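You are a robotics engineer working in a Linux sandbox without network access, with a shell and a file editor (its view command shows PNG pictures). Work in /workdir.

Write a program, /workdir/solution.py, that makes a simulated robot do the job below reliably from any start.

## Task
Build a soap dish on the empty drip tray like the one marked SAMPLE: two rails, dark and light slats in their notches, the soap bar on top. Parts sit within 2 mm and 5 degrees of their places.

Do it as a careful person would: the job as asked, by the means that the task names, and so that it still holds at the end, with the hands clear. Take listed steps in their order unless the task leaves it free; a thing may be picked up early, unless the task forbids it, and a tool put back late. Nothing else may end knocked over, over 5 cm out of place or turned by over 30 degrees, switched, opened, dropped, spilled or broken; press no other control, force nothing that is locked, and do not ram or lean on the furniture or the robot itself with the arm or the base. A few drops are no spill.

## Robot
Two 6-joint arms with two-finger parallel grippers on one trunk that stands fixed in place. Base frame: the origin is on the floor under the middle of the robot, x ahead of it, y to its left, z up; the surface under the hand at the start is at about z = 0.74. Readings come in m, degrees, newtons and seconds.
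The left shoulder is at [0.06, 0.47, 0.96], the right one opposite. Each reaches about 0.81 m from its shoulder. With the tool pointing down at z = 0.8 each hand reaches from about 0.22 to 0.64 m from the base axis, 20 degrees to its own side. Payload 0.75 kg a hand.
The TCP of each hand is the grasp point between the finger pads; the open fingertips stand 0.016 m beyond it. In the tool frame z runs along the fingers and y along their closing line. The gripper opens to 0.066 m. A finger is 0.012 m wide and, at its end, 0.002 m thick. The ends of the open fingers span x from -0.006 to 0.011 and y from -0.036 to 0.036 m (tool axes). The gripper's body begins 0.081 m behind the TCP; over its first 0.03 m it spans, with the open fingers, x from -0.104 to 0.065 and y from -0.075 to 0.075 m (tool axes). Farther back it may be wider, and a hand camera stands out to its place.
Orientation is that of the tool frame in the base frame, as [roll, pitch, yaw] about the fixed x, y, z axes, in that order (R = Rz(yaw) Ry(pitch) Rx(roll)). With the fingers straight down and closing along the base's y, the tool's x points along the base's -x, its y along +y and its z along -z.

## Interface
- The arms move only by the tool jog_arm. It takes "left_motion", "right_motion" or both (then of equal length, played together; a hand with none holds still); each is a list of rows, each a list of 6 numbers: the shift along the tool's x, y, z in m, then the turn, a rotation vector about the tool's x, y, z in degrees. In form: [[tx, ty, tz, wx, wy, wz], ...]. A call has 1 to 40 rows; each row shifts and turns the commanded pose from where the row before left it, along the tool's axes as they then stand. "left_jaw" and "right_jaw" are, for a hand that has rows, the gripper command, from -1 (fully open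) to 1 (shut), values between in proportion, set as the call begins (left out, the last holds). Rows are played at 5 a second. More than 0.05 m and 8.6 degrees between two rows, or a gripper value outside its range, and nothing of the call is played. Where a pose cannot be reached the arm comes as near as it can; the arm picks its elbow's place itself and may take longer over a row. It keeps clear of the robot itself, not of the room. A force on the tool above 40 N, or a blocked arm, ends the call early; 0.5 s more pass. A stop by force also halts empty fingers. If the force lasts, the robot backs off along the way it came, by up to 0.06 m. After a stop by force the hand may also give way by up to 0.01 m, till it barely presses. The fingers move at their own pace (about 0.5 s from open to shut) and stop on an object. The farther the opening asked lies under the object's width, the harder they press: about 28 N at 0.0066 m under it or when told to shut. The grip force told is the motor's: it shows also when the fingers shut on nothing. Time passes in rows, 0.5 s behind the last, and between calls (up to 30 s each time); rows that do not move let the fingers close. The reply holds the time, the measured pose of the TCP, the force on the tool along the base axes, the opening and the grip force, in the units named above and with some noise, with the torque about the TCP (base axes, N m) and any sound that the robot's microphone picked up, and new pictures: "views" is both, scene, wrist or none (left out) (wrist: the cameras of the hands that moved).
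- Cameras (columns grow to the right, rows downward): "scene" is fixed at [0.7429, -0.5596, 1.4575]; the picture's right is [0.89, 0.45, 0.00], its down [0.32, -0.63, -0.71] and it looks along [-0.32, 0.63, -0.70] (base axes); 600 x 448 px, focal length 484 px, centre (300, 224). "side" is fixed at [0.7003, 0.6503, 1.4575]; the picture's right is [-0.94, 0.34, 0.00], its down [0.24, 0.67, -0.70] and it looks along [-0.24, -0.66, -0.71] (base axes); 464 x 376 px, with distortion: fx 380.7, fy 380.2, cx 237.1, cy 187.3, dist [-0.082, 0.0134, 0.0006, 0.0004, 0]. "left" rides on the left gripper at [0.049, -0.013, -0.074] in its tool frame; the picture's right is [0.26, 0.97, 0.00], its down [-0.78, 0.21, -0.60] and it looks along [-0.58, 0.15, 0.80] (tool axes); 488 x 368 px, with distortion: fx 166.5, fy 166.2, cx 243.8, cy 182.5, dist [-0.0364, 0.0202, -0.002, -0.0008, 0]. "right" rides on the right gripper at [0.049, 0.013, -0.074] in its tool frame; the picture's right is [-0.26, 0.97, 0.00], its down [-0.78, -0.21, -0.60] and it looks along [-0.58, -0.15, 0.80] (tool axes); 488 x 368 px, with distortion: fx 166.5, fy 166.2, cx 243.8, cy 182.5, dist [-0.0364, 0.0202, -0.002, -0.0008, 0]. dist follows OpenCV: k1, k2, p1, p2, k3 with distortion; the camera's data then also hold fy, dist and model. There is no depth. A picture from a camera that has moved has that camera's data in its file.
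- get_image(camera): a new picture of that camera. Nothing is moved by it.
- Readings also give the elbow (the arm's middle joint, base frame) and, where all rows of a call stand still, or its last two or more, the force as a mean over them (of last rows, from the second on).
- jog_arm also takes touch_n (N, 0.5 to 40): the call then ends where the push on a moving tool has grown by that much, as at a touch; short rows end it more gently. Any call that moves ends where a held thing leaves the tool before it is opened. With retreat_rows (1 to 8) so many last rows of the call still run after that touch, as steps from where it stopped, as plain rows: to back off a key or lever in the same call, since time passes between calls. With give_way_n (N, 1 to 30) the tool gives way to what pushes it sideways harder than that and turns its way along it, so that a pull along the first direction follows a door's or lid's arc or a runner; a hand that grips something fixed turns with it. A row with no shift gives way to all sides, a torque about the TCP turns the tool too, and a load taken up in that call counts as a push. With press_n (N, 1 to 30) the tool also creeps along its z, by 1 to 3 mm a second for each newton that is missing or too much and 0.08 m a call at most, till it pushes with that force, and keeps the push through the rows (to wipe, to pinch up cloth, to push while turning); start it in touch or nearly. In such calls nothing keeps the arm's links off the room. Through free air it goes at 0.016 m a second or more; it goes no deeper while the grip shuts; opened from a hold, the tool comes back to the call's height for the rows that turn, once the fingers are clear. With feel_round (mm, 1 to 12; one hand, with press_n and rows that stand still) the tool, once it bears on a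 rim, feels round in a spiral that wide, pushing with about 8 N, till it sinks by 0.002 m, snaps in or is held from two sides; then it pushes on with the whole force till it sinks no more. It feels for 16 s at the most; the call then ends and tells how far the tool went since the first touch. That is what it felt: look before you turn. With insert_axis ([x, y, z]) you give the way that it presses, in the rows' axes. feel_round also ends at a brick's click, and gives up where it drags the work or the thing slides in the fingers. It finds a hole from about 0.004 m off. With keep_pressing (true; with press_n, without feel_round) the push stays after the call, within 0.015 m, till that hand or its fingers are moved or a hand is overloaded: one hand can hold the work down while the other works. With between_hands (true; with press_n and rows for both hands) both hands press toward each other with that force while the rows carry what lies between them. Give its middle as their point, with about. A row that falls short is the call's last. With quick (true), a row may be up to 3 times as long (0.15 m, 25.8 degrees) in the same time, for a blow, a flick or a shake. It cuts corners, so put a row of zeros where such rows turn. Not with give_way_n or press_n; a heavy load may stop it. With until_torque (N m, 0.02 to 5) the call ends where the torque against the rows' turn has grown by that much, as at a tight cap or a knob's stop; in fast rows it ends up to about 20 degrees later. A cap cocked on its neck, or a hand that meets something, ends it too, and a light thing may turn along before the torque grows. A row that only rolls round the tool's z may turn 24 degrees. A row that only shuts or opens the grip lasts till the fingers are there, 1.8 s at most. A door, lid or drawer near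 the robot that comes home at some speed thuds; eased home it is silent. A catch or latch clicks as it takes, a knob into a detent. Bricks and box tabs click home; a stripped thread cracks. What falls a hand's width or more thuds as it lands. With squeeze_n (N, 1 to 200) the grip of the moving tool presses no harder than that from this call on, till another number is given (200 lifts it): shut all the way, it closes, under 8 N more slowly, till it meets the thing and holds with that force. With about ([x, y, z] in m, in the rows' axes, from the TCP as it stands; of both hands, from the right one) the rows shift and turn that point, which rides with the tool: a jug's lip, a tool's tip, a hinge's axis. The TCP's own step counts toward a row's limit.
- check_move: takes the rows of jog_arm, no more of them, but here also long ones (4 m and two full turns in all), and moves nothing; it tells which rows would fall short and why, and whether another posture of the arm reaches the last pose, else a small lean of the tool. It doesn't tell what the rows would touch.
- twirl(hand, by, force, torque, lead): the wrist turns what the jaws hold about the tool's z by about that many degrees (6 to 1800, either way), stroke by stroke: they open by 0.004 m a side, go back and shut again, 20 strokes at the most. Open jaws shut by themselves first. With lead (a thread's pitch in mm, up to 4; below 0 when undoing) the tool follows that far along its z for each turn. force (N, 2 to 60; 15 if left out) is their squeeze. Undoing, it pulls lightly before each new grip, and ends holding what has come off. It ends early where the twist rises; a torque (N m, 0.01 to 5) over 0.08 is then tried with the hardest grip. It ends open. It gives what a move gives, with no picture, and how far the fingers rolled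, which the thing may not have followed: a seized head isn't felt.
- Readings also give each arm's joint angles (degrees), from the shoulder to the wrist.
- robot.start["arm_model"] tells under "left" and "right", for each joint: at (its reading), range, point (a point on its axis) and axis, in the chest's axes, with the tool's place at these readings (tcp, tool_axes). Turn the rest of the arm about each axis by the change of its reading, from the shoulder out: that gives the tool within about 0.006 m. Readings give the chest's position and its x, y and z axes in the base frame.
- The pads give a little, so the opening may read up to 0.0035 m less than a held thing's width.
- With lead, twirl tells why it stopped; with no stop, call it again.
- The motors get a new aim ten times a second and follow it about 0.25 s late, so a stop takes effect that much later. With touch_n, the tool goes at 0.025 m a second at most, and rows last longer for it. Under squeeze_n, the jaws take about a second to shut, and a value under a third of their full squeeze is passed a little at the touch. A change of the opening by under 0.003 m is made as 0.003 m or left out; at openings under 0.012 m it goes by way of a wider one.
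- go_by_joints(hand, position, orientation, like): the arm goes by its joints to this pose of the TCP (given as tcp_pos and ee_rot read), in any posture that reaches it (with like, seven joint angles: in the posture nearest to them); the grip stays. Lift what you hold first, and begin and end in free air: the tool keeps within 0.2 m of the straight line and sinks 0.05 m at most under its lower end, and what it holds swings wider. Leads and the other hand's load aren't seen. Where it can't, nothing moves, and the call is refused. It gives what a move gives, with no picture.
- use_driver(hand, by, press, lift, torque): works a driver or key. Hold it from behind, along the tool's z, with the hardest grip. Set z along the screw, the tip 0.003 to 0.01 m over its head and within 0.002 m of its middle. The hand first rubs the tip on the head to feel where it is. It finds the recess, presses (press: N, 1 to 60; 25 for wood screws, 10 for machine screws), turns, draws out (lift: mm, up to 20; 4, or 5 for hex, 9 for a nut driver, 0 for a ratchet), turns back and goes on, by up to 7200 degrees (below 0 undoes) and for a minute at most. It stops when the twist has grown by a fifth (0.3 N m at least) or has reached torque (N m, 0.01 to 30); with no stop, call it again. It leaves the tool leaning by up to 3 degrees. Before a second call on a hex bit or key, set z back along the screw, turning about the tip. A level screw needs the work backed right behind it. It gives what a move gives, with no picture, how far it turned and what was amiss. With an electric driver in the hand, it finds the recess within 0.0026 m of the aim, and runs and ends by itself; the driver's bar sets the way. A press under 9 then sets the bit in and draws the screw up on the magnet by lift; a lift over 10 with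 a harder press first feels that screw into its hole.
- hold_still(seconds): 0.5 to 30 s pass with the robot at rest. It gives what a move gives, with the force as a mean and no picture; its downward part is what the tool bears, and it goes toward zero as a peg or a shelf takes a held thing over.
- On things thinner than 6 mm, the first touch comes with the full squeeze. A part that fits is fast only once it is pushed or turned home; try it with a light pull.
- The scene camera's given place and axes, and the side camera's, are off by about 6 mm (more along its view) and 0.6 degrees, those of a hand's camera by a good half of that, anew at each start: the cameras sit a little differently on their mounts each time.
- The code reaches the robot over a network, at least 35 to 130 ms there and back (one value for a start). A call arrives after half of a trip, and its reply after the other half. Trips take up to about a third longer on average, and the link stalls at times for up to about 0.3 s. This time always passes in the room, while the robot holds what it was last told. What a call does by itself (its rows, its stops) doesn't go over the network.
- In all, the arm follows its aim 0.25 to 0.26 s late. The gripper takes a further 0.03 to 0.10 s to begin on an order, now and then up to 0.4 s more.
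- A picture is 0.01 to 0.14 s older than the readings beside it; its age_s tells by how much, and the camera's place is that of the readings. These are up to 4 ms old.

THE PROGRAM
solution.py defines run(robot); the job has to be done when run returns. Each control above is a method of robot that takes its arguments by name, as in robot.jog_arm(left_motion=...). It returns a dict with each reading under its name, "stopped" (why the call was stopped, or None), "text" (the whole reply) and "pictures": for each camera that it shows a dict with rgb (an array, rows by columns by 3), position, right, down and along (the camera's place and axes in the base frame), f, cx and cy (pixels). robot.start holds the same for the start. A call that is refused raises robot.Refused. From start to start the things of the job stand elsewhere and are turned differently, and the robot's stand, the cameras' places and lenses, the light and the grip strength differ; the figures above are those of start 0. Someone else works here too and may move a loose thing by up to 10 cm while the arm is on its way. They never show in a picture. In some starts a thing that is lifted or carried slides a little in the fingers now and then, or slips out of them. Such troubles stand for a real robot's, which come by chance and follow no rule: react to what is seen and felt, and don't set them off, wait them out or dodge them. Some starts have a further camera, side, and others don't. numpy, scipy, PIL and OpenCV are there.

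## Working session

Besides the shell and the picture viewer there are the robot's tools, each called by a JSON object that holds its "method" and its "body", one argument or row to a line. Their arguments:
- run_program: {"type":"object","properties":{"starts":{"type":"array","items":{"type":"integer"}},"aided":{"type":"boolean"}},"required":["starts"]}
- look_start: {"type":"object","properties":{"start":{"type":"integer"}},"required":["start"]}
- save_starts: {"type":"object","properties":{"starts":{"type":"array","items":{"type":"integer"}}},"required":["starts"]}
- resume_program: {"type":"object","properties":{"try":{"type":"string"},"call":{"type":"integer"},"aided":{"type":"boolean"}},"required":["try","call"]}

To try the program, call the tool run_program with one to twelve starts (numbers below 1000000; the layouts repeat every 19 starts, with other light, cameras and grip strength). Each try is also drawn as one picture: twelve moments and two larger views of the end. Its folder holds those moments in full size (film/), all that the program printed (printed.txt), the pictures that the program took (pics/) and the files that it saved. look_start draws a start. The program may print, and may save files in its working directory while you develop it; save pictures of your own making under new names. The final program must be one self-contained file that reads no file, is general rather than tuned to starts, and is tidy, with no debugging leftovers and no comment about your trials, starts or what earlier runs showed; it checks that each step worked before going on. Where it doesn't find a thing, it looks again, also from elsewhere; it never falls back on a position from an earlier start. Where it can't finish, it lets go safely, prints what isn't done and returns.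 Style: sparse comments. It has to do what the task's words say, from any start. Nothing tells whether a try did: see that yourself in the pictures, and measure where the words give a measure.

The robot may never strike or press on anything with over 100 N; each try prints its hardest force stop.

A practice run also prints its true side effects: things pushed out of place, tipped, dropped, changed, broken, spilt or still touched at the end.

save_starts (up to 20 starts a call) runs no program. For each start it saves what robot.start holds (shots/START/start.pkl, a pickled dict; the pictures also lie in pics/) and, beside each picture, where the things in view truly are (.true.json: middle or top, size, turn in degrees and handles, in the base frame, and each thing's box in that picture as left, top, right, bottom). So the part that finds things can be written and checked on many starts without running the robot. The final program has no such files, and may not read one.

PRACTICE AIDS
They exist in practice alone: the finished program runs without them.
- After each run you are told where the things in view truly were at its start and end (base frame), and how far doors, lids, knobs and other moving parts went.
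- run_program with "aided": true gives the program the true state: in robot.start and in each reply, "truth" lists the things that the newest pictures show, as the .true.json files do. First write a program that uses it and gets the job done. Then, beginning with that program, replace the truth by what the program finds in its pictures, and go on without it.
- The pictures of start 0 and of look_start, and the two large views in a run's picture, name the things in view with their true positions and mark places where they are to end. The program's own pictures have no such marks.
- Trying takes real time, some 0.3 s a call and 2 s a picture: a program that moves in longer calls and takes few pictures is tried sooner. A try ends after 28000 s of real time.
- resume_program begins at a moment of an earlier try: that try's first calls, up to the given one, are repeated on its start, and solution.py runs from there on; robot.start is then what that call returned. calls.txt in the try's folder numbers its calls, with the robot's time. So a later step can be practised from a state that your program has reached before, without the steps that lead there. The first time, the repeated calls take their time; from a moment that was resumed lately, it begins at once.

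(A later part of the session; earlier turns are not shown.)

```bash
cd /workdir && cat src/a_geom.py src/b_vis.py
```

```text
"""Builds the soap dish on the drip tray: two rails, five slats and the soap bar."""
from collections import namedtuple
from functools import cached_property
from itertools import islice, product

import cv2
import numpy as np
from scipy.optimize import least_squares
from scipy.spatial.transform import Rotation

MM = 1e-3
DEG = np.pi / 180
TABLE = 0.74


# ---------------------------------------------------------------- poses

def rot(axis, angle):
    c, s = np.cos(angle), np.sin(angle)
    return np.array({"x": [[1, 0, 0], [0, c, -s], [0, s, c]], "y": [[c, 0, s], [0, 1, 0], [-s, 0, c]],
                     "z": [[c, -s, 0], [s, c, 0], [0, 0, 1]]}[axis])


def frame(R=np.eye(3), p=(0, 0, 0)):
    T = np.eye(4)
    T[:3, :3], T[:3, 3] = R, p
    return T


def shift(x=0.0, y=0.0, z=0.0):
    return frame(p=(x, y, z))


def turn(axis, angle):
    return frame(rot(axis, angle))


def inv(T):
    return frame(T[:3, :3].T, -T[:3, :3].T @ T[:3, 3])


def apply(T, points):
    return np.asarray(points) @ T[:3, :3].T + T[:3, 3]


def exp(v):
    return frame(cv2.Rodrigues(np.array(v[3:6], float))[0], v[:3])


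def log(T):
    return np.r_[T[:3, 3], Rotation.from_matrix(T[:3, :3]).as_rotvec()]


def exp_many(V):
    T = np.tile(np.eye(4), (len(V), 1, 1))
    T[:, :3, :3], T[:, :3, 3] = Rotation.from_rotvec(V[:, 3:]).as_matrix(), V[:, :3]
    return T


def on_table(x, y, yaw, height=0.0):
    return frame(rot("z", yaw), (x, y, TABLE + height))


def heading(T):
    return np.arctan2(T[1, 0], T[0, 0])


def wrap(angle, period=2 * np.pi):
    return (angle + period / 2) % period - period / 2


def spread(x, y, z, rx, ry, rz):
    """Standard deviations of a pose, from millimetres and degrees."""
    return np.r_[np.array([x, y, z]) * MM, np.array([rx, ry, rz]) * DEG]


# ---------------------------------------------------------------- shapes

class Shape:
    """A box with box-shaped cuts, centred on its origin, x along its length (given in mm)."""

    def __init__(self, size, cuts=(), spacing=3.5):
        self.half = np.array(size) * MM / 2
        cuts = np.clip(np.array(cuts, float).reshape(-1, 2, 3) * MM, -self.half, self.half)
        grid = [np.unique(np.r_[-self.half[a], self.half[a], cuts[:, :, a].ravel()]) for a in range(3)]
        mids = np.stack(np.meshgrid(*[(g[1:] + g[:-1]) / 2 for g in grid], indexing="ij"), -1)
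        solid = np.ones(mids.shape[:3], bool)
        for lo, hi in cuts:
            solid &= ~((mids > lo) & (mids < hi)).all(-1)
        self.boxes = np.array([[[grid[a][i[a] + k] for a in range(3)] for k in (0, 1)]
                               for i in np.argwhere(solid)])
        edges = []
        for a in range(3):
            b, c = (a + 1) % 3, (a + 2) % 3
            cells = np.pad(solid, 1).transpose(a, b, c)
            for j, k in np.ndindex(len(grid[b]), len(grid[c])):
                around = cells[:, j:j + 2, k:k + 2].reshape(-1, 4)
                code = around @ [1, 2, 4, 8] * (around.sum(1) % 2)
                breaks = np.flatnonzero(np.diff(code))
                for i0, i1 in zip(breaks[:-1], breaks[1:]):
                    if code[i1]:
                        edge = np.zeros((2, 3))
                        edge[:, a], edge[:, b], edge[:, c] = grid[a][[i0, i1]], grid[b][j], grid[c][k]
                        edges.append(edge)
        self.edges = np.array(edges)
        self.corners = self.half * (np.array(list(np.ndindex(2, 2, 2))) * 2 - 1)
        ticks = [np.linspace(-h, h, 2 * int(2 * h / spacing / MM + 0.5) + 1)[1::2] for h in self.half]
        skin = []
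        for a, axis in enumerate(np.eye(3)):
            points = np.array(list(product(*ticks[:a], grid[a], *ticks[a + 1:])))
            below, above = (np.pad(solid, 1)[tuple(map(np.searchsorted, grid, (points + k * axis).T))] for k in (-1e-5, 1e-5))
            skin.append(np.c_[points, np.outer(below * 1 - above, axis)][below != above])
        self.skin, self.outward = np.hsplit(np.vstack(skin), 2)


RAIL_OFFSET = 27 * MM
NOTCH_PITCH = 26 * MM
NOTCH_DEPTH = 5 * MM
GROOVE_DEPTH = 8 * MM
TRAY = Shape((148, 96, 16), [[(-64.8, low, 0.2), (64.8, high, 9)] for low, high in ((-32.7, -21.3), (-16.3, 16.3), (21.3, 32.7))])
SURROUND = Shape((175.4, 123.4, 7.4), [[(-74.7, -48.7, -9), (74.7, 48.7, 9)]])
RAIL = Shape((128, 10, 20), [[(26 * k - 6.1, -9, 5), (26 * k + 6.1, 9, 11)] for k in range(-2, 3)])
SLAT = Shape((88, 11, 18), [[(27 * k - 5.7, -9, -10), (27 * k + 5.7, 9, -4)] for k in (-1, 1)])
SOAP = Shape((78, 54, 24))
SHAPES = {"tray": TRAY, "surround": SURROUND, "rail": RAIL, "dark": SLAT, "light": SLAT, "soap": SOAP}
FLOOR = TRAY.half[2] - GROOVE_DEPTH
SLAT_BOTTOM = FLOOR + 2 * RAIL.half[2] - 2 * NOTCH_DEPTH
Body = namedtuple("Body", "kind pose")
EMPTY_TRAY = [Body("tray", np.eye(4)), Body("surround", shift(z=-4.3 * MM))]


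def placed(bodies, pose):
    return [Body(kind, pose @ at) for kind, at in bodies]


def alone(kind):
    return [Body(kind, np.eye(4))]


def stages(pattern):
    """The places in the tray's frame, in the order of the work."""
    rails = [Body("rail", shift(0, k * RAIL_OFFSET, FLOOR + RAIL.half[2])) for k in (-1, 1)]
    slats = [Body(kind, shift((k - 2) * NOTCH_PITCH, 0, SLAT_BOTTOM + SLAT.half[2]) @ turn("z", np.pi / 2))
             for k, kind in enumerate(pattern)]
    return rails, slats, [Body("soap", shift(z=SLAT_BOTTOM + 2 * SLAT.half[2] + SOAP.half[2]))]


# ---------------------------------------------------------------- arm kinematics

SIDE = {"left": 1.0, "right": -1.0}
ELBOW = np.array([0.0595, 0.0, 0.3])
UPPER, BEND = np.linalg.norm(ELBOW), np.arctan2(ELBOW[0], ELBOW[2])
FORE, TOOL = 0.3, 0.1998
Q_MIN = np.array([-20, -40, 20, -110, 12, -170]) * DEG
Q_MAX = np.array([110, 68.5, 160, 110, 120, 170]) * DEG


def shoulder(side):
    return np.array([0.06, 0.47 * side, 0.96])


def links(side, q):
    """The elbow, the wrist and the tool's pose at joint angles q."""
    R = rot("z", -side * q[0]) @ rot("y", q[1])
    elbow = shoulder(side) + R @ ELBOW
    R = R @ rot("y", q[2])
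    wrist = elbow + R[:, 2] * FORE
    R = R @ rot("z", -side * q[3]) @ rot("y", q[4]) @ rot("z", -side * q[5])
    return elbow, wrist, frame(R, wrist + R[:, 2] * TOOL)


def forward(side, q):
    return links(side, q)[2]


def solve(side, T):
    """Joint angles for a tool pose, with the elbow up; beyond the arm's length the elbow comes out straight."""
    w = T[:3, 3] - T[:3, 2] * TOOL - shoulder(side)
    c = np.clip((w @ w - UPPER ** 2 - FORE ** 2) / (2 * UPPER * FORE), -1, 1)
    b = np.arccos(c)
    waist = np.arctan2(w[1], w[0])
    lift = np.arctan2(np.hypot(w[0], w[1]), w[2]) - np.arctan2(FORE * np.sin(b), UPPER + FORE * c) - BEND
    M = (rot("z", waist) @ rot("y", lift + b + BEND)).T @ T[:3, :3]
    return np.array([-side * waist, lift, b + BEND, -side * np.arctan2(M[1, 2], M[0, 2]),
                     np.arccos(np.clip(M[2, 2], -1, 1)), -side * np.arctan2(M[2, 1], -M[2, 0])])


# ---------------------------------------------------------------- vision

# Tones: brightness, red over green and green over blue, as logarithms and against the table.
TONES = {"tray": (-0.1, -0.4, -0.38), "surround": (0.3, -0.22, -0.27), "rail": (-0.15, 0.05, 0.03),
         "dark": (-0.57, 0.04, -0.12), "light": (0.24, -0.05, -0.04), "soap": (0.26, -0.33, -0.16)}
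TONE_DOUBT = np.array([0.3, 0.06, 0.08])
TO_TONE = np.array([[1 / 3, 1, 0], [1 / 3, -1, 1], [1 / 3, 0, -1]], np.float32)
TABLE_POINTS = np.array(list(product(np.arange(0.28, 0.8, 0.015), np.arange(-0.28, 0.33, 0.015), [TABLE])))
Fit = namedtuple("Fit", "pose agree information")
Edges = namedtuple("Edges", "points ways steps owners")


class View:
    """One picture. `pose` (camera to base) starts as given and is refined by whoever knows better."""

    def __init__(self, picture):
        u, _, vt = np.linalg.svd(np.array([picture["right"], picture["down"], picture["along"]]).T)
        self.given = frame(u @ vt, picture["position"])
        self.pose = self.given
        self.rgb = np.asarray(picture["rgb"])
        self.size = np.array(self.rgb.shape[1::-1])
        self.f = np.array([picture["f"], picture.get("fy", picture["f"])])
        self.c = np.array([picture["cx"], picture["cy"]])
        self.k = np.array(picture.get("dist", np.zeros(5)), float)
        self.image = self.rgb.astype(np.float32)
        self.blocked = np.zeros(self.rgb.shape[:2], np.uint8)
        self.tensors = {}

    def pixels(self, P):
        """Projects points given in the camera's frame."""
        z = np.maximum(P[..., 2], 1e-3)
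        x, y, k = P[..., 0] / z, P[..., 1] / z, self.k
        r = np.minimum(x * x + y * y, 4.0)
        g = 1 + r * (k[0] + r * (k[1] + r * k[4]))
        return np.stack([x * g + 2 * k[2] * x * y + k[3] * (r + 2 * x * x),
                         y * g + k[2] * (r + 2 * y * y) + 2 * k[3] * x * y], -1) * self.f + self.c

    def project(self, points):
        return self.pixels(apply(inv(self.pose), points))

    def index(self, uv):
        i = np.clip(np.rint(uv), 0, self.size - 1).astype(int)
        return i[..., 1], i[..., 0]

    def shows(self, uv):
        return ((uv > 3) & (uv < self.size - 4)).all(-1) & (self.blocked[self.index(uv)] == 0)

    def block(self, points, margin=3):
        """Marks the convex hull of points (camera frame) as hidden behind the robot."""
        points = points[points[:, 2] > 2 * MM]
        if len(points) > 2:
            hull = cv2.convexHull(np.clip(self.pixels(points), -3000, 3000).astype(np.int32))
            cv2.fillConvexPoly(self.blocked, hull, 1)
            cv2.polylines(self.blocked, [hull], True, 1, 2 * margin + 1)

    @cached_property
    def tone(self):
        tone = np.log(cv2.GaussianBlur(self.image, (0, 0), 0.8) + 8) @ TO_TONE
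        uv = self.project(TABLE_POINTS)
        seen = self.shows(uv)
        tone -= np.median(tone[self.index(uv[seen])] if seen.any() else tone.reshape(-1, 3), axis=0)
        small, ground = tone[::4, ::4], 0
        for width in ((0.3, 0.04, 0.07), (0.15, 0.03, 0.05)):
            weight = np.exp(-0.5 * (((small - ground) / width) ** 2).sum(2))[..., None]
            ground = cv2.GaussianBlur(small * weight, (0, 0), 6) / (cv2.GaussianBlur(weight, (0, 0), 6)[..., None] + 1e-3)
        return tone - cv2.resize(ground, tuple(self.size)).astype(np.float32)

    @cached_property
    def teal(self):
        return np.clip((-self.tone @ [0, 1, 0.5] - 0.3) / 0.16, 0, 1)

    @cached_property
    def wooden(self):
        """From 0 to 1: pixels that may belong to a rail or a slat."""
        bright, red, green = np.moveaxis(self.tone, 2, 0)
        apart = np.sqrt(np.where(bright < 0, bright / 0.42, bright / 0.2) ** 2 + (red / 0.08) ** 2 + (green / 0.15) ** 2)
        return np.clip(1.6 * apart - 0.6, 0, 1) * np.clip((red + 0.5 * green + 0.24) / 0.08, 0, 1)

    @cached_property
    def soapy(self):
        _, red, green = np.moveaxis(cv2.blur(self.tone, (3, 3)), 2, 0)
        stripes = np.clip((-red - 0.12) / 0.12, 0, 1) * np.clip((green + 0.32) / 0.08, 0, 1)
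        return cv2.morphologyEx(stripes, cv2.MORPH_CLOSE, np.ones((7, 7), np.uint8))

    def likeness(self, tone, width):
        """From 0 to 1, for each pixel."""
        return np.exp(-0.5 * (np.maximum(abs(self.tone - tone) / width - 0.5, 0) ** 2).sum(2)).astype(np.float32)

    def cover(self, image, points, poses):
        """For each pose, the mean of the image over those points that are in sight."""
        T = inv(self.pose) @ poses
        uv = self.pixels(points @ np.swapaxes(T[:, :3, :3], 1, 2) + T[:, None, :3, 3])
        seen = self.shows(uv)
        return (image[self.index(uv)] * seen).sum(1) / np.maximum(seen.sum(1), 0.6 * len(points) + 1e-6)

    def edginess(self, uv, normal, blur):
        """From -1 to 1: how much the picture at uv looks like an edge with that normal."""
        if blur not in self.tensors:
            soft = cv2.GaussianBlur(np.sqrt(self.image + 4) * 16, (0, 0), blur)
            gx, gy = (cv2.Sobel(soft, -1, *d) * (blur / 8) for d in ((1, 0), (0, 1)))
            self.tensors[blur] = np.stack([(gx * gx).sum(2), (gx * gy).sum(2), (gy * gy).sum(2)], -1)
        J = self.tensors[blur][self.index(uv)]
        nx, ny = normal[..., 0], normal[..., 1]
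        square = J[..., 0] * nx * nx + 2 * J[..., 1] * nx * ny + J[..., 2] * ny * ny
        across, along = np.sqrt(np.abs(square)), np.sqrt(np.abs(J[..., 0] + J[..., 2] - square))
        return (across - along) / (across + along + 3.0) * self.shows(uv)

    def find_edges(self, uv, normal, steps, reach):
        """For each point, the edges along its normal: their offsets, and how well (0 to 1) they suit the expected step."""
        s = np.arange(-reach - 2.25, reach + 2.26, 0.5)
        along = np.arange(-2.0, 2.1)[:, None] * (normal[:, ::-1] * [1, -1])[:, None, None]
        grid = (uv[:, None, None] + s[:, None, None] * normal[:, None, None] + along).astype(np.float32)
        profile = cv2.remap(self.image, grid.reshape(len(uv), -1, 2), None, cv2.INTER_CUBIC, borderMode=cv2.BORDER_REPLICATE)
        profile = np.maximum(profile.reshape(len(uv), len(s), 5, 3).mean(2), 0)
        g = np.linalg.norm(profile[:, 3:] - profile[:, :-3], axis=2)
        a, b, c = g[:, 1:-3], g[:, 2:-2], g[:, 3:-1]
        offsets = s[3:-4] + 0.25 + np.clip(0.25 * (a - c) / np.minimum(a - 2 * b + c, -1e-6), -0.25, 0.25)
        contrast = b * 8 / np.sqrt((profile[:, 5:-2] + profile[:, 2:-5]).mean(2) / 2 + 4)
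        tone = np.log(profile + 8) @ TO_TONE / TONE_DOUBT
        size = (steps ** 2).sum(1, keepdims=True)
        lack = np.maximum(0.5 * size - ((tone[:, 7:] - tone[:, :-7]) * steps[:, None]).sum(2), 0)
        suits = np.exp(-0.5 * lack ** 2 / (1 + size + (0.15 * size) ** 2))
        return offsets, ((b >= a) & (b > c)) * np.clip((contrast - 2) / 8, 0, 1) * suits


def unit(vectors):
    return vectors / (np.linalg.norm(vectors, axis=-1, keepdims=True) + 1e-12)


def cast(eye, targets, bodies):
    """How far beyond each target the ray from the eye first meets a body, and the tone that it should show there."""
    rays = unit(targets - eye)
    depth, tone = np.full(len(rays), 9.0), np.zeros((len(rays), 3))
    for kind, pose in bodies:
        start, ways = apply(inv(pose), eye), rays @ pose[:3, :3] + 1e-12
        hull = (SHAPES[kind].corners[[0, -1]] - start) / ways[:, None]
        which = np.flatnonzero(hull.min(1).max(1) < hull.max(1).min(1))
        t = (SHAPES[kind].boxes - start) / ways[which, None, None]
        enter = t.min(2)
        near = np.where((enter.max(2) < t.max(2).min(2)) & (enter.max(2) > 0), enter.max(2), 9.0)
        first = np.arange(len(which)), near.argmin(1)
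        nearer = near[first] < depth[which]
        shade = 0.6 * (abs(pose[2, :3])[enter[first].argmax(1)] - 1)
        depth[which[nearer]], tone[which[nearer]] = near[first][nearer], TONES[kind] + np.outer(shade[nearer], (1, 0, 0))
    return depth - np.linalg.norm(targets - eye, axis=1), tone


def in_sight(view, points, bodies):
    keep = view.shows(view.project(points))
    keep[keep] = cast(view.pose[:3, 3], points[keep], bodies)[0] > -0.3 * MM
    return keep


def normals(view, T, points, ways):
    """Pixels and picture normals of edge points; T, or a stack of them, leads into the camera's frame."""
    R, p = np.swapaxes(T[..., :3, :3], -1, -2), T[..., None, :3, 3]
    uv = view.pixels(points @ R + p)
    return uv, unit(view.pixels((points + ways * 1e-4) @ R + p) - uv)[..., ::-1] * [-1, 1]


def edge_points(view, edges, T, spacing):
    """Points along edges, evenly spaced in the picture, with their directions and their edges' numbers."""
    ends = apply(T, edges)
    depth = np.maximum(ends[..., 2], 5 * MM)
    length = np.linalg.norm(np.diff(ends[..., :2] / depth[..., None], axis=1)[:, 0], axis=1) * view.f[0]
    count = np.clip(length / spacing, length > 3.5, 60).astype(int) * (ends[..., 2].min(1) > 5 * MM)
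    which = np.repeat(np.arange(len(edges)), count)
    u = (np.arange(len(which)) - np.repeat(np.cumsum(count) - count, count) + 0.5) / count[which]
    u = u * depth[which, 0] / (u * depth[which, 0] + (1 - u) * depth[which, 1])
    span = edges[which, 1] - edges[which, 0]
    return edges[which, 0] + u[:, None] * span, unit(span), which


def visible(view, model, pose, others=(), spacing=4):
    """The edges of a model (bodies in the frame of the pose) that the view shows, with the step in tone across them."""
    bodies, eye = [*placed(model, pose), *others], view.pose[:3, 3]
    edges = [apply(at, SHAPES[kind].edges) for kind, at in model]
    points, ways, which = edge_points(view, np.concatenate(edges), inv(view.pose) @ pose, spacing)
    keep = in_sight(view, apply(pose, points), bodies)
    points, ways, owners = points[keep], ways[keep], np.repeat(range(len(edges)), list(map(len, edges)))[which[keep]]
    spots = apply(pose, points)
    aside = unit(np.cross(spots - eye, ways @ pose[:3, :3].T)) * np.linalg.norm(spots - eye, axis=1)[:, None] * 0.3 / view.f[0]
    steps = 0
    for sign in (-1, 1):
        beyond, tone = cast(eye, spots + sign * aside, bodies)
        shadow = np.minimum(beyond, spots[:, 2] - TABLE + 3 * MM)
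        steps = steps + sign * (tone - np.outer((shadow > 2 * MM) & (shadow < 26 * MM), (0.2, 0, 0))) / TONE_DOUBT
    return Edges(points, ways, steps, owners)


def edge_merit(view, edges, poses, blur):
    return view.edginess(*normals(view, inv(view.pose) @ poses, *edges[:2]), blur).sum(1) / max(len(edges.points), 15)


def climb(merit, pose, sigma, pivot, tries):
    """Random search with shrinking steps; sigma is the pose's spread in the axes of pose @ pivot."""
    rng = np.random.default_rng(0)
    pool = np.zeros((1, 6))
    for scale, blur, count in ((1.0, 2.5, tries), (0.3, 2.0, tries // 2), (0.12, 1.2, tries // 3), (0.05, 1.2, tries // 3)):
        steps = np.vstack([pool, pool[np.arange(count) % len(pool)] + rng.normal(size=(count, 6)) * sigma * scale])
        poses = pose @ pivot @ exp_many(steps) @ inv(pivot)
        order = np.argsort(0.004 * ((steps / sigma) ** 2).sum(1) - merit(poses, blur))
        pool = steps[order[:12]]
    return poses[order[0]]


def seeds(J, offsets, suits, x, sigma, reach):
    """Those of many random steps that bring the most edge points near fitting edges."""
    ticks = np.arange(-reach, reach + 0.1, 0.25)
    table = (suits[..., None] * np.exp(-0.5 * ((ticks - offsets[..., None]) / max(reach / 6, 0.8)) ** 2)).max(1)
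    table[:, [0, -1]] = 0
    scatter = np.linalg.cholesky(np.linalg.inv(12 * J.T @ J / len(J) / reach ** 2 + np.diag(sigma ** -2.0)))
    steps = np.random.default_rng(0).normal(size=(4000, 6)) @ scatter.T
    merit = table[np.arange(len(J)), np.clip((steps @ J.T + reach) * 4 + 0.5, 0, len(ticks) - 1).astype(int)].mean(1)
    return steps[np.argsort(0.003 * (((x + steps) / sigma) ** 2).sum(1) - merit)[:30]]


def fit_edges(view, edges_at, pose, sigma, pivot=np.eye(4), prior=None, reach=5, count=1):
    """Fits edges to a fraction of a pixel, from up to `reach` pixels off; sigma counts in the axes of prior @ pivot.

    Of `count` bodies, all but the first may also slide a little by themselves."""
    prior = pose if prior is None else prior
    x, slides = log(inv(prior @ pivot) @ pose @ pivot), np.zeros(2 * count - 2)
    stiffness = np.diag(np.r_[sigma, np.full(len(slides), 0.6 * MM)] ** -2.0)

    def at(x):
        return prior @ pivot @ exp(x) @ inv(pivot)

    for wide in (reach, 2, 2):
        points, ways, steps, owners = edges_at(at(x))
        if len(points) < 6:
            return Fit(at(x), 0.0, np.zeros((6, 6)))
        uv, normal = normals(view, inv(view.pose) @ at(x), points, ways)
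        nudged = [at(x + d) for d in np.eye(6) * 1e-5] + [at(x) @ shift(x=1e-5), at(x) @ shift(y=1e-5)]
        J = np.stack([((view.project(apply(T, points)) - uv) * normal).sum(1) / 1e-5 for T in nudged], 1)
        J = np.hstack([J[:, :6], *(J[:, 6:] * (owners == k)[:, None] for k in range(1, count))])
        offsets, suits = view.find_edges(uv, normal, steps, wide)
        order = np.argsort(-suits, axis=1)[:, :wide]
        offsets, suits = (np.take_along_axis(a, order, 1) for a in (offsets, suits))
        gap = uv[:, None] - uv
        across = abs((gap * normal).sum(2))
        clear = np.where(((across > 0.3) & (across < 2.5) & ((gap ** 2).sum(2) < 16)).any(1), 0.3, 1.0)
        moves = np.r_[np.zeros(6), slides][None]
        if wide > 2:
            moves = np.vstack([moves, np.pad(seeds(J[:, :6], offsets, suits, x, sigma, wide), ((0, 0), (0, len(slides))))])
        for width in (1.5, 1.2, 1.0, 0.8, 0.7, 0.6, 0.5, 0.5)[-8 if wide > 2 else -4:]:
            miss = offsets - (moves @ J.T)[..., None]
            near = suits / (1 + (miss / width) ** 2)
            which = np.arange(len(J)), near.argmax(2)
            weight = clear * near.max(2) ** 2 / (suits[which] + 1e-9)
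            matrices = J.T * weight[:, None] @ J + stiffness
            moves = np.linalg.solve(matrices, ((weight * offsets[which]) @ J - stiffness[:, :6] @ x)[..., None])[..., 0]
        best = (near.max(2) @ clear - (((x + moves[:, :6]) / sigma) ** 2).sum(1)).argmax()
        x, slides = x + moves[best, :6], moves[best, 6:]
    expected = clear * np.clip(np.linalg.norm(steps, axis=1) / 1.5, 0.15, 1)
    agree = expected @ ((abs(miss[best]) < 0.8) & (suits > 0.3)).any(1) / max(expected.sum(), 8)
    KEEP[:] = [points, ways, steps, owners, J, weight[best], offsets[which][best], moves[best], normal, uv, suits[which][best]]
    return Fit(at(x), agree, np.linalg.inv(np.linalg.inv(matrices[best])[:6, :6]) - stiffness[:6, :6])


KEEP = []


def align(view, model, pose, sigma, others=(), pivot=np.eye(4), prior=None, reach=5):
    return fit_edges(view, lambda at: visible(view, model, at, others), pose, sigma, pivot, prior, reach, len(model))


# One finger in the tool's frame, y counted from its pad: three sharp edges and three convex lumps.
FINGER_EDGES = MM * np.array([[(10.08, 0.19, 16.63), (2.48, 0.0, 16.3)], [(-1.62, 0.26, 15.05), (-22.83, 6.08, -44.0)],
                              [(8.79, 2.62, 15.85), (13.79, 12.41, -8.2)]])
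FINGER_LUMPS = [MM * np.array(lump) for lump in (
    [(10, 0, 16.6), (9, 2.6, 16), (-1, 0, 16), (-1, 2.6, 16), (-27, 7, -55), (-27, 26, -55), (20, 5, -38), (20, 25, -38)],
    [(x, y, z) for x, z in ((20, -37), (25.5, -40), (28, -46), (27, -55), (20, -60)) for y in (6, 28)],
    [(x, y, z) for x in (-25, 0, 21) for y in (7, 20, 36) for z in (-56, -68)])]


def both_fingers(points, gap):
    one = points + [0, gap / 2, 0]
    return np.concatenate([one, one * [1, -1, 1]])


def block_fingers(view, mount, gap):
    for lump in FINGER_LUMPS:
        for points in np.split(both_fingers(lump, gap), 2):
            view.block(apply(inv(mount), points))


def find_mount(view, mount, gap):
    """Where the hand camera truly sits on the tool, from the outline of the open fingers, and how well they fit."""
    tool = view.pose @ inv(mount)
    points, ways, _ = edge_points(view, both_fingers(FINGER_EDGES, gap), inv(mount), 3)
    edges, sigma = Edges(points, ways, np.zeros_like(points), None), spread(4.5, 4.5, 4.5, 0.2, 0.2, 0.2)
    rough = climb(lambda poses, blur: edge_merit(view, edges, poses, blur), tool, sigma, mount, 4000)
    fit = fit_edges(view, lambda at: edges, rough, sigma, mount, tool, 3)
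    return inv(fit.pose) @ view.pose, fit.agree
```

```bash
cd /workdir && cat src/c_arm.py src/d_plan.py src/e_find.py
```

```text
# ---------------------------------------------------------------- hands

class Trouble(Exception):
    """A step did not work out."""


OPEN = 66 * MM
# The readings' errors: six joint offsets, then the shift and turn of the arm's base against the tray.
ERROR_SPREAD = np.r_[np.array([1.0, 0.3, 0.3, 2.5, 1.5, 3.0]) * DEG, np.array([15, 15, 2]) * MM, 1.0 * DEG]
ERROR_DRIFT = np.r_[np.array([0.02, 0.02, 0.02, 0.08, 0.08, 0.08]) * DEG, np.array([0.3, 0.3, 0.15]) * MM, 0.01 * DEG]
# How far each joint's command has to lead it: against gravity, and against friction in the way that it goes.
SAG = np.array([0.0, -1.1, 0.35, 0.0, -0.45, 0.0]) * DEG
FRICTION = np.array([0.13, 1.3, 0.38, 0.12, 0.16, 0.15]) * DEG
REVERSAL = np.array([0.02, 0.08, 0.15, 0.05, 0.1, 0.1]) * DEG


def reachable(q):
    return bool((q >= Q_MIN).all() and (q <= Q_MAX).all())


def between(a, b, share):
    """The pose that far along the straight way from a to b."""
    return a @ exp(log(inv(a) @ b) * share)


class Hand:
    """One arm, moved in true poses: the errors of its readings are learnt from pictures of the tray."""

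    def __init__(self, robot, name):
        self.robot, self.name, self.side = robot, name, SIDE[name]
        self.error, self.doubt = np.zeros(10), np.diag(ERROR_SPREAD ** 2)
        self.take(robot.start)
        self.aim = self.learnt_at = self.read
        self.mount = inv(self.read) @ View(robot.start["pictures"][name]).given
        self.trim = np.zeros((2, 6))
        self.hold = None

    def take(self, reply):
        reading = {key[len(self.name) + 1:]: value for key, value in reply.items() if key.startswith(self.name)}
        self.read = frame(Rotation.from_euler("xyz", reading["ee_rot"], degrees=True).as_matrix(), reading["tcp_pos"])
        self.q = solve(self.side, self.read)
        self.gap = reading["finger_gap"]
        self.force = np.array(reading.get("mean force", reading["ft_force"]))

    def base(self, error):
        return shift(*shoulder(self.side)) @ frame(rot("z", error[9]), error[6:9]) @ shift(*-shoulder(self.side))

    def pose_at(self, q, error=None):
        error = self.error if error is None else error
        return self.base(error) @ forward(self.side, q + error[:6])

    @property
    def pose(self):
        return self.pose_at(self.q)

    def joints(self, pose):
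        q = solve(self.side, inv(self.base(self.error)) @ pose) - self.error[:6]
        return np.r_[q[:5], wrap(q[5])]

    def play(self, aims, opening=None, rest=1, step=0.04, **options):
        """Leads the commanded pose through aims, given as the arm reads them."""
        rows = []
        for aim in aims:
            way = log(inv(self.aim) @ aim)
            count = int(max(np.linalg.norm(way[:3]) / step, np.linalg.norm(way[3:]) / (8.4 * DEG))) + 1
            stops = [between(self.aim, aim, k / count) for k in range(count + 1)]
            rows += [(log(inv(a) @ b) / [1, 1, 1, DEG, DEG, DEG]).tolist() for a, b in zip(stops, stops[1:])]
            self.aim = aim
        rows += [[0.0] * 6] * rest
        if opening is not None:
            options[self.name + "_jaw"] = float(np.clip(1 - 2 * opening / OPEN, -1, 1))
        for k in range(0, len(rows), 40):
            reply = self.robot.jog_arm(**{self.name + "_motion": rows[k:k + 40]}, **options)
            self.take(reply)
            if reply["stopped"] or "short by" in reply["text"]:
                self.aim = self.read
                raise Trouble(f"the {self.name} arm was stopped: {reply['stopped'] or reply['text'][:300]}")
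        return reply

    def follow(self, path, opening=None, rest=1):
        """Moves through joint angles, each joint led by its friction in the way that it goes."""
        way, furthest, aims = np.where(path[0] > self.q, 1, -1), self.q, []
        for q in [self.q, *path]:
            way = np.where((q - furthest) * way < -REVERSAL, -way, way)
            furthest = np.maximum(furthest * way, q * way) * way
            aims.append(forward(self.side, q + self.lag(q, way)))
        self.play(aims, opening, rest)
        trace("lag", self, path, way, aims)
        return way

    def lag(self, q, way):
        return SAG + FRICTION * way + self.trim[(way + 1) // 2, range(6)]

    def go(self, *poses, opening=None, step=4 * MM, rest=1):
        """Moves straight from pose to pose; one that lies inside a thing presses on it."""
        path = []
        for start, pose in zip((self.pose, *poses), poses):
            way = log(inv(start) @ pose)
            count = int(max(np.linalg.norm(way[:3]) / step, np.linalg.norm(way[3:]) / (5 * DEG))) + 1
            path += [self.joints(between(start, pose, k / count)) for k in range(1, count + 1)]
        return self.follow(path, opening, rest)

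    def settle(self, pose, within=None, tries=5, step=4 * MM):
        """Goes to a pose in free air, again till it is within these distances along the tool's level axes."""
        for _ in range(tries):
            way = self.go(pose, step=step)
            miss = self.joints(pose) - self.q
            self.trim += np.clip(miss, -DEG, DEG) * np.where([way < 0, way > 0], 0.35, 0.1)
            level = turn("z", np.arctan2(-pose[0, 1], pose[1, 1]))
            if within is None or (abs(apply(inv(level), self.pose[:3, 3] - pose[:3, 3])) < np.array(within) * MM).all():
                break

    def relax(self):
        """Takes the push out of the arm, so that it stays put when the fingers open."""
        up = np.ones(6, int)
        self.play([forward(self.side, self.q + (self.lag(self.q, up) + self.lag(self.q, -up)) / 2)])

    def grip(self, opening, rest=3, **options):
        self.play([], opening, rest, **options)

    def look(self):
        return self.place(View(self.play([], views="wrist")["pictures"][self.name]))

    def place(self, view):
        view.pose = self.pose @ self.mount
        view.blocked[:] = 0
        block_fingers(view, self.mount, self.gap)
        return view

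    def learn(self, view, fit, truth, slack):
        """A Kalman update from a thing that was fitted in the view and whose pose is known but for the slack."""
        seen = self.mount @ inv(view.pose) @ fit.pose
        noise = 2 * np.linalg.inv(fit.information + np.eye(6)) + np.diag(slack ** 2)
        moved = np.linalg.norm(log(inv(self.learnt_at) @ self.read) / spread(40, 40, 40, 15, 15, 25))
        doubt, error, self.learnt_at = self.doubt + np.diag((ERROR_DRIFT * (1 + moved)) ** 2), self.error, self.read

        def miss(error):
            return log(inv(self.pose_at(self.q, error) @ seen) @ truth)

        for _ in range(3):
            J = np.stack([(miss(error + d) - miss(error)) / 1e-6 for d in np.eye(10) * 1e-6], 1)
            gain = doubt @ J.T @ np.linalg.inv(J @ doubt @ J.T + noise)
            error = self.error - gain @ (miss(error) + J @ (self.error - error))
        self.error, self.doubt = error, (np.eye(10) - gain @ J) @ doubt
        view.pose = self.pose @ self.mount
        return self.pose @ seen


# ---------------------------------------------------------------- room for the hand

def cloud(corners, spacing):
    """Points on the lines between all the corners of a convex lump (mm)."""
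    corners = np.array(corners, float)
    points = np.concatenate([np.linspace(a, b, int(np.linalg.norm(b - a) / spacing) + 2)
                             for k, a in enumerate(corners) for b in corners[:k]])
    return points[np.unique(np.round(points / spacing), axis=0, return_index=True)[1]] * MM


def brick(xs, ys, zs):
    return [(x, y, z) for x in xs for y in ys for z in zs]


FINGER = np.concatenate([MM * np.array(brick((-1, 10), (0, 2.6), (16.5,))), cloud(FINGER_LUMPS[0] / MM, 7),
                         cloud(brick((-25, 27), (7, 36), (-68, -45)), 18)])
PALM = np.concatenate([cloud(brick((-25, 25), (-75, 75), (-111, -81)), 20), cloud(brick((35, 65), (-25, 25), (-95, -65)), 20),
                       cloud(brick((-30, 30), (-35, 35), (-215, -111)), 30),
                       cloud([(x, y, z) for y in (-22, 22) for x, z in ((-103, -95), (-63, -113), (-112, -117))], 12)])
TIP = np.array([4.5, 0, 16.5]) * MM
Box = namedtuple("Box", "half pose")
STAND = [Box(np.array([0.3, 0.7, 0.03]), shift(-0.11, 0, 0.81)), Box(np.array([0.1, 0.06, 0.5]), shift(-0.02, 0, 1.2)),
         *(Box(np.array([0.1, 0.1, 0.1]), shift(0.06, y, 0.92)) for y in (-0.47, 0.47))]


def hand_points(opening):
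    return np.concatenate([both_fingers(FINGER, opening), PALM])


def clearance(points, poses, boxes):
    """The least distance between the boxes and points that ride along the poses."""
    points = np.concatenate([apply(pose, points) for pose in poses])
    least = 1.0
    for half, pose in boxes:
        out = np.maximum(abs((points - pose[:3, 3]) @ pose[:3, :3]) - half, 0)
        least = min(least, np.sqrt((out * out).sum(1).min()))
    return least


def raised(pose, height):
    return shift(z=height) @ pose


def facing(way, lean):
    """The tool's axes, leaning toward a heading with the hand camera ahead."""
    return turn("z", way) @ turn("y", -lean) @ turn("x", np.pi)


def grasp(shape, along, depth, lean, roll=0.0):
    """The tool in a part's frame, the fingertips that far along it and that far under its top."""
    return shift(along, 0, shape.half[2] - depth) @ turn("x", roll) @ facing(0, lean) @ shift(*-TIP)


def tipped(shape, roll):
    """Tips a part over its lower long edge."""
    edge = shape.half * [0, -np.sign(roll), -1]
    return shift(*edge) @ turn("x", roll) @ shift(*-edge)


def ends(pose):
    return pose, pose @ turn("z", np.pi)


def swing(side, start, goal, laps):
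    """Poses that take the wrist round the shoulder and turn the tool about the vertical."""
    ends, leans = [], []
    for pose in (start, goal):
        w = pose[:3, 3] - pose[:3, 2] * TOOL - shoulder(side)
        yaw = np.arctan2(pose[1, 1], pose[0, 1])
        ends.append(np.array([np.hypot(w[0], w[1]), np.arctan2(w[1], w[0]), w[2], yaw]))
        leans.append(turn("z", -yaw) @ frame(pose[:3, :3]))
    change = ends[1] - ends[0]
    change[3] = wrap(change[3]) + 2 * np.pi * laps
    bend = np.linalg.norm(log(inv(leans[0]) @ leans[1])[3:])
    count = int(max((abs(change) / [0.035, 4 * DEG, 0.035, 7.5 * DEG]).max(), bend / (6 * DEG))) + 2
    poses = []
    for share in np.arange(1, count + 1) / count:
        radius, azimuth, z, yaw = ends[0] + change * share
        wrist = shoulder(side) + [radius * np.cos(azimuth), radius * np.sin(azimuth), z]
        poses.append(shift(*wrist) @ turn("z", yaw) @ between(*leans, share) @ shift(z=TOOL))
    return poses


def column(pose, height):
    count = int(abs(height) / 0.025) + 1
    return [raised(pose, height * k / count) for k in range(count + 1)]


def route(hand, goal, points, boxes):
    """Joint angles along the lowest clear way to the goal: up, round and down."""
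    start = hand.pose
    for level in TABLE + np.array([0.062, 0.08, 0.1, 0.13, 0.17, 0.22]):
        up, down = (column(pose, max(level - pose[2, 3], 0)) for pose in (start, goal))
        for laps in (0, 1, -1):
            across = swing(hand.side, up[-1], down[-1], laps)
            path = np.array([hand.joints(pose) for pose in up[1:] + across + down[-2::-1]])
            low, high = np.minimum(Q_MIN, hand.q) - DEG, np.maximum(Q_MAX, hand.q) + DEG
            if (path >= low).all() and (path <= high).all() and abs(np.diff(path, axis=0)).max() < 30 * DEG:
                if clearance(points, across, boxes) > 14 * MM:
                    return path
    up, down = (column(pose, max(TABLE + 0.24 - pose[2, 3], 0)) for pose in (start, goal))
    up, down = ([q for q in map(hand.joints, poses) if q[2] > Q_MIN[2] - DEG] for poses in (up, down))
    count = int(abs(down[-1] - up[-1]).max() / (4 * DEG)) + 2
    across = np.linspace(up[-1], down[-1], count)
    if clearance(points, [hand.pose_at(q) for q in across], boxes) < 14 * MM:
        raise Trouble(f"the {hand.name} arm has no clear way")
    return np.array(up[1:] + list(across[1:]) + down[-2::-1])


# ---------------------------------------------------------------- finding things

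CELL = 3 * MM
GRID = np.stack(np.meshgrid(np.arange(0.2, 0.98, CELL), np.arange(-0.48, 0.46, CELL), indexing="ij"), -1)
SAMPLE_BLOCK = 32 * MM
KINDS = {RAIL: ["rail"], SLAT: ["dark", "light"], SOAP: ["soap"]}
TONE_WIDTH = {"rail": (0.25, 0.035, 0.07), "dark": (0.22, 0.04, 0.07), "light": (0.13, 0.03, 0.06), "soap": (0.4, 0.12, 0.08)}
FLAT = spread(2, 1.5, 0.02, 0.02, 0.02, 1.5)
Sighting = namedtuple("Sighting", "merit kind pose")


def outline(half_x, half_y, z, count=8):
    """Points round a level rectangle."""
    u = np.arange(count) * 2 / count - 1
    ring = np.concatenate([np.c_[u, -np.ones(count)], np.c_[np.ones(count), u]])
    return np.c_[np.vstack([ring, -ring]) * [half_x, half_y], np.full(4 * count, z)]


def lattice(half, counts):
    return np.array(list(product(*(np.linspace(-h, h, n) for h, n in zip(half, counts)))))


def from_above(view, image, height):
    uv = view.project(np.dstack([GRID, np.full(GRID.shape[:2], TABLE + height)]))
    return (image[view.index(uv)] * view.shows(uv)).astype(np.float32)


def peaks(top, half, rim, count):
    """Level poses at which a map of the table fills a rectangle, and not the rim (from, to) round it."""
    span = np.arange(-36, 37) * CELL
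    x, y = np.meshgrid(span, span, indexing="ij")
    yaws, maps = np.arange(0, 180, 7.5) * DEG, []
    for yaw in yaws:
        out = np.maximum(abs(x * np.cos(yaw) + y * np.sin(yaw)) - half[0], abs(y * np.cos(yaw) - x * np.sin(yaw)) - half[1])
        inner, outer = out <= 0, (out > rim[0]) & (out < rim[1])
        maps.append(cv2.filter2D(top, -1, inner / inner.sum() - outer / outer.sum()))
    best, which = np.max(maps, 0), np.argmax(maps, 0)
    cells = np.argwhere((best >= cv2.dilate(best, np.ones((11, 11)))) & (best > 0.2))
    cells = sorted(map(tuple, cells), key=lambda cell: -best[cell])[:count]
    return [on_table(*GRID[cell], yaws[which[cell]]) for cell in cells]


def fit_tray(view, guess, sigma, seated=(), others=(), pivot=np.eye(4)):
    """The tray's pose, by its colour and then by edges; seated parts are given in its frame."""
    model, teal, rng = [*EMPTY_TRAY, *seated], view.teal, np.random.default_rng(0)
    own, rest = (rng.permutation(points[in_sight(view, apply(guess, points), [*placed(model, guess), *others])])[:400]
                 for points in (TRAY.skin, np.vstack([apply(at, SHAPES[kind].skin) for kind, at in model[1:]])))
    rough = climb(lambda poses, _: 2 * (view.cover(teal, own, poses) - view.cover(teal, rest, poses)), guess, sigma, pivot, 1500)
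    return align(view, model, rough, np.minimum(2 * sigma, spread(5, 5, 5, 3, 3, 3)), others, reach=7)


def find_tray(view):
    """The empty tray's pose on the table, as a fit."""
    fits = [fit_tray(view, raised(pose, TRAY.half[2]), spread(6, 6, 0.02, 0.02, 0.02, 4))
            for pose in peaks(from_above(view, view.teal, 2 * TRAY.half[2]), TRAY.half, (18 * MM, 30 * MM), 3)]
    return max(fits, key=lambda fit: fit.agree, default=None)


def tone_miss(view, kind, pose, others=()):
    """How far the uppermost face is off the tone of that kind, in widths."""
    shape = SHAPES[kind]
    up = shape.outward @ pose[2, :3] > 0.6
    points = apply(pose, np.where(shape.outward == 0, shape.skin * (0.9, 0.6, 0.6), shape.skin)[up])
    points = points[in_sight(view, points, [Body(kind, pose), *others])]
    if len(points) < 5:
        return 9.0
    return np.linalg.norm((np.median(view.tone[view.index(view.project(points))], axis=0) - TONES[kind]) / TONE_WIDTH[kind])


def fill_merit(view, shape, pose, thing):
    """Judges poses near this one by a filled outline with bare table round it."""
    eye = apply(inv(pose), view.pose[:3, 3])
    pixel = np.linalg.norm(eye) / view.f[0]
    around = np.vstack([outline(*(shape.half[:2] + k * pixel + MM), z * (shape.half[2] + k * pixel + MM), 12)
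                        for k, z in product((1.5, 3), (-1, 1))])
    t = (np.array([-shape.half - pixel, shape.half + pixel]) - eye) / (around - eye + 1e-12)[:, None]
    around = around[t.min(1).max(1) > t.max(1).min(1)]
    inside, ends = lattice(shape.half - 0.7 * pixel, (12, 2, 3)), around[abs(around[:, 0]) > shape.half[0]]
    return lambda poses: (view.cover(thing, inside, poses) - 0.7 * view.cover(thing, around, poses)
                          - 0.3 * view.cover(thing, ends, poses))


def sight(view, kinds, guess, sigma, others=(), close=FLAT, tries=600):
    """Settles a rough pose on the part that the view shows there; sigma counts along the table."""
    shape, pivot = SHAPES[kinds[0]], frame(guess[:3, :3].T @ rot("z", heading(guess)))
    thing = view.soapy if shape is SOAP else view.wooden
    fill, edges = fill_merit(view, shape, guess, thing), visible(view, alone(kinds[0]), guess, others)
    pose = climb(lambda poses, blur: fill(poses) + edge_merit(view, edges, poses, min(blur, 1.5)), guess, sigma, pivot, tries)
    kind = min(kinds, key=lambda kind: tone_miss(view, kind, pose, others))
    fit = align(view, alone(kind), pose, close, others, pivot, reach=3)
    filled, off = fill_merit(view, shape, fit.pose, thing)(fit.pose[None])[0], tone_miss(view, kind, fit.pose, others)
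    FEAT[:] = [fit.agree, filled, off]
    return Sighting(fit.agree + 0.7 * filled - 0.2 * max(off - 1.5, 0), kind, fit.pose)


FEAT = []


def lying(shape, x, y, yaw, quarters=0):
    """A part on the table, rolled over by so many quarter turns."""
    return on_table(x, y, yaw, shape.half[2 - quarters % 2]) @ turn("x", quarters * np.pi / 2)


def find_parts(view, region, postures=(0,)):
    """All that looks like a rail, a slat or a soap bar on that region of the table."""
    found = []
    for shapes, thing, half, rim, count in (((RAIL, SLAT), view.wooden, (0.04, 0.005), (0.013, 0.025), 16),
                                            ((SOAP,), view.soapy, SOAP.half, (0.012, 0.024), 2)):
        for rough, shape, quarters in product(peaks(from_above(view, thing, 0.012) * region, half, rim, count), shapes, postures):
            if not (shape is SOAP and quarters):
                sigma = spread(16 if shape is RAIL else 7, 4, 0.02, 0.02, 0.02, 6)
                found.append(sight(view, KINDS[shape], lying(shape, *rough[:2, 3], heading(rough), quarters), sigma))
                FOUND.append((*found[-1], *FEAT))
    return found


FOUND = []


def find_sample(view):
    """The sample's tray, found by the soap bar that lies high on it."""
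    top, found = stages(["dark"] * 5)[2][0].pose, []
    height = SAMPLE_BLOCK + TRAY.half[2] + top[2, 3]
    for rough in peaks(from_above(view, view.soapy, height), SOAP.half, (0.012, 0.024), 3):
        merit, _, pose = sight(view, ["soap"], raised(rough, height), spread(5, 5, 0.02, 0.02, 0.02, 8))
        tray = pose @ inv(top)
        rim = view.cover(view.teal, outline(*(TRAY.half[:2] - 5 * MM), TRAY.half[2]), tray[None])[0]
        found += [Sighting(merit + 2 * rim, "sample", tray)] if rim > 0.15 else []
    return max(found, key=lambda s: s.merit, default=None)


def slat_tones(view, sample):
    """For each of the sample's slats, the brightness of the ends that show beside the soap."""
    _, slats, soap = stages(["dark"] * 5)
    ends = list(product(np.array([-40, -36, -32, 32, 36, 40]) * MM, (-2 * MM, 0, 2 * MM), [SLAT.half[2]]))
    spots = [apply(sample @ seat.pose, ends) for seat in slats]
    return [list(view.tone[view.index(view.project(p[in_sight(view, p, placed(soap, sample))]))][:, 0]) for p in spots]


def find_bottles(view):
    """Upright poses of the tall brown bottles that stand near the work."""
    brown = view.likeness((-1.1, 0.29, 0.13), (0.3, 0.09, 0.2))
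    column = cv2.blur(np.mean([from_above(view, brown, z) for z in np.arange(5, 70, 10) * MM], axis=0), (11, 11))
    cells = np.argwhere((column >= cv2.dilate(column, np.ones((31, 31)))) & (column > 0.42))
    return [Sighting(column[i, j], "bottle", on_table(*GRID[i, j], 0, 0.05)) for i, j in cells]
```

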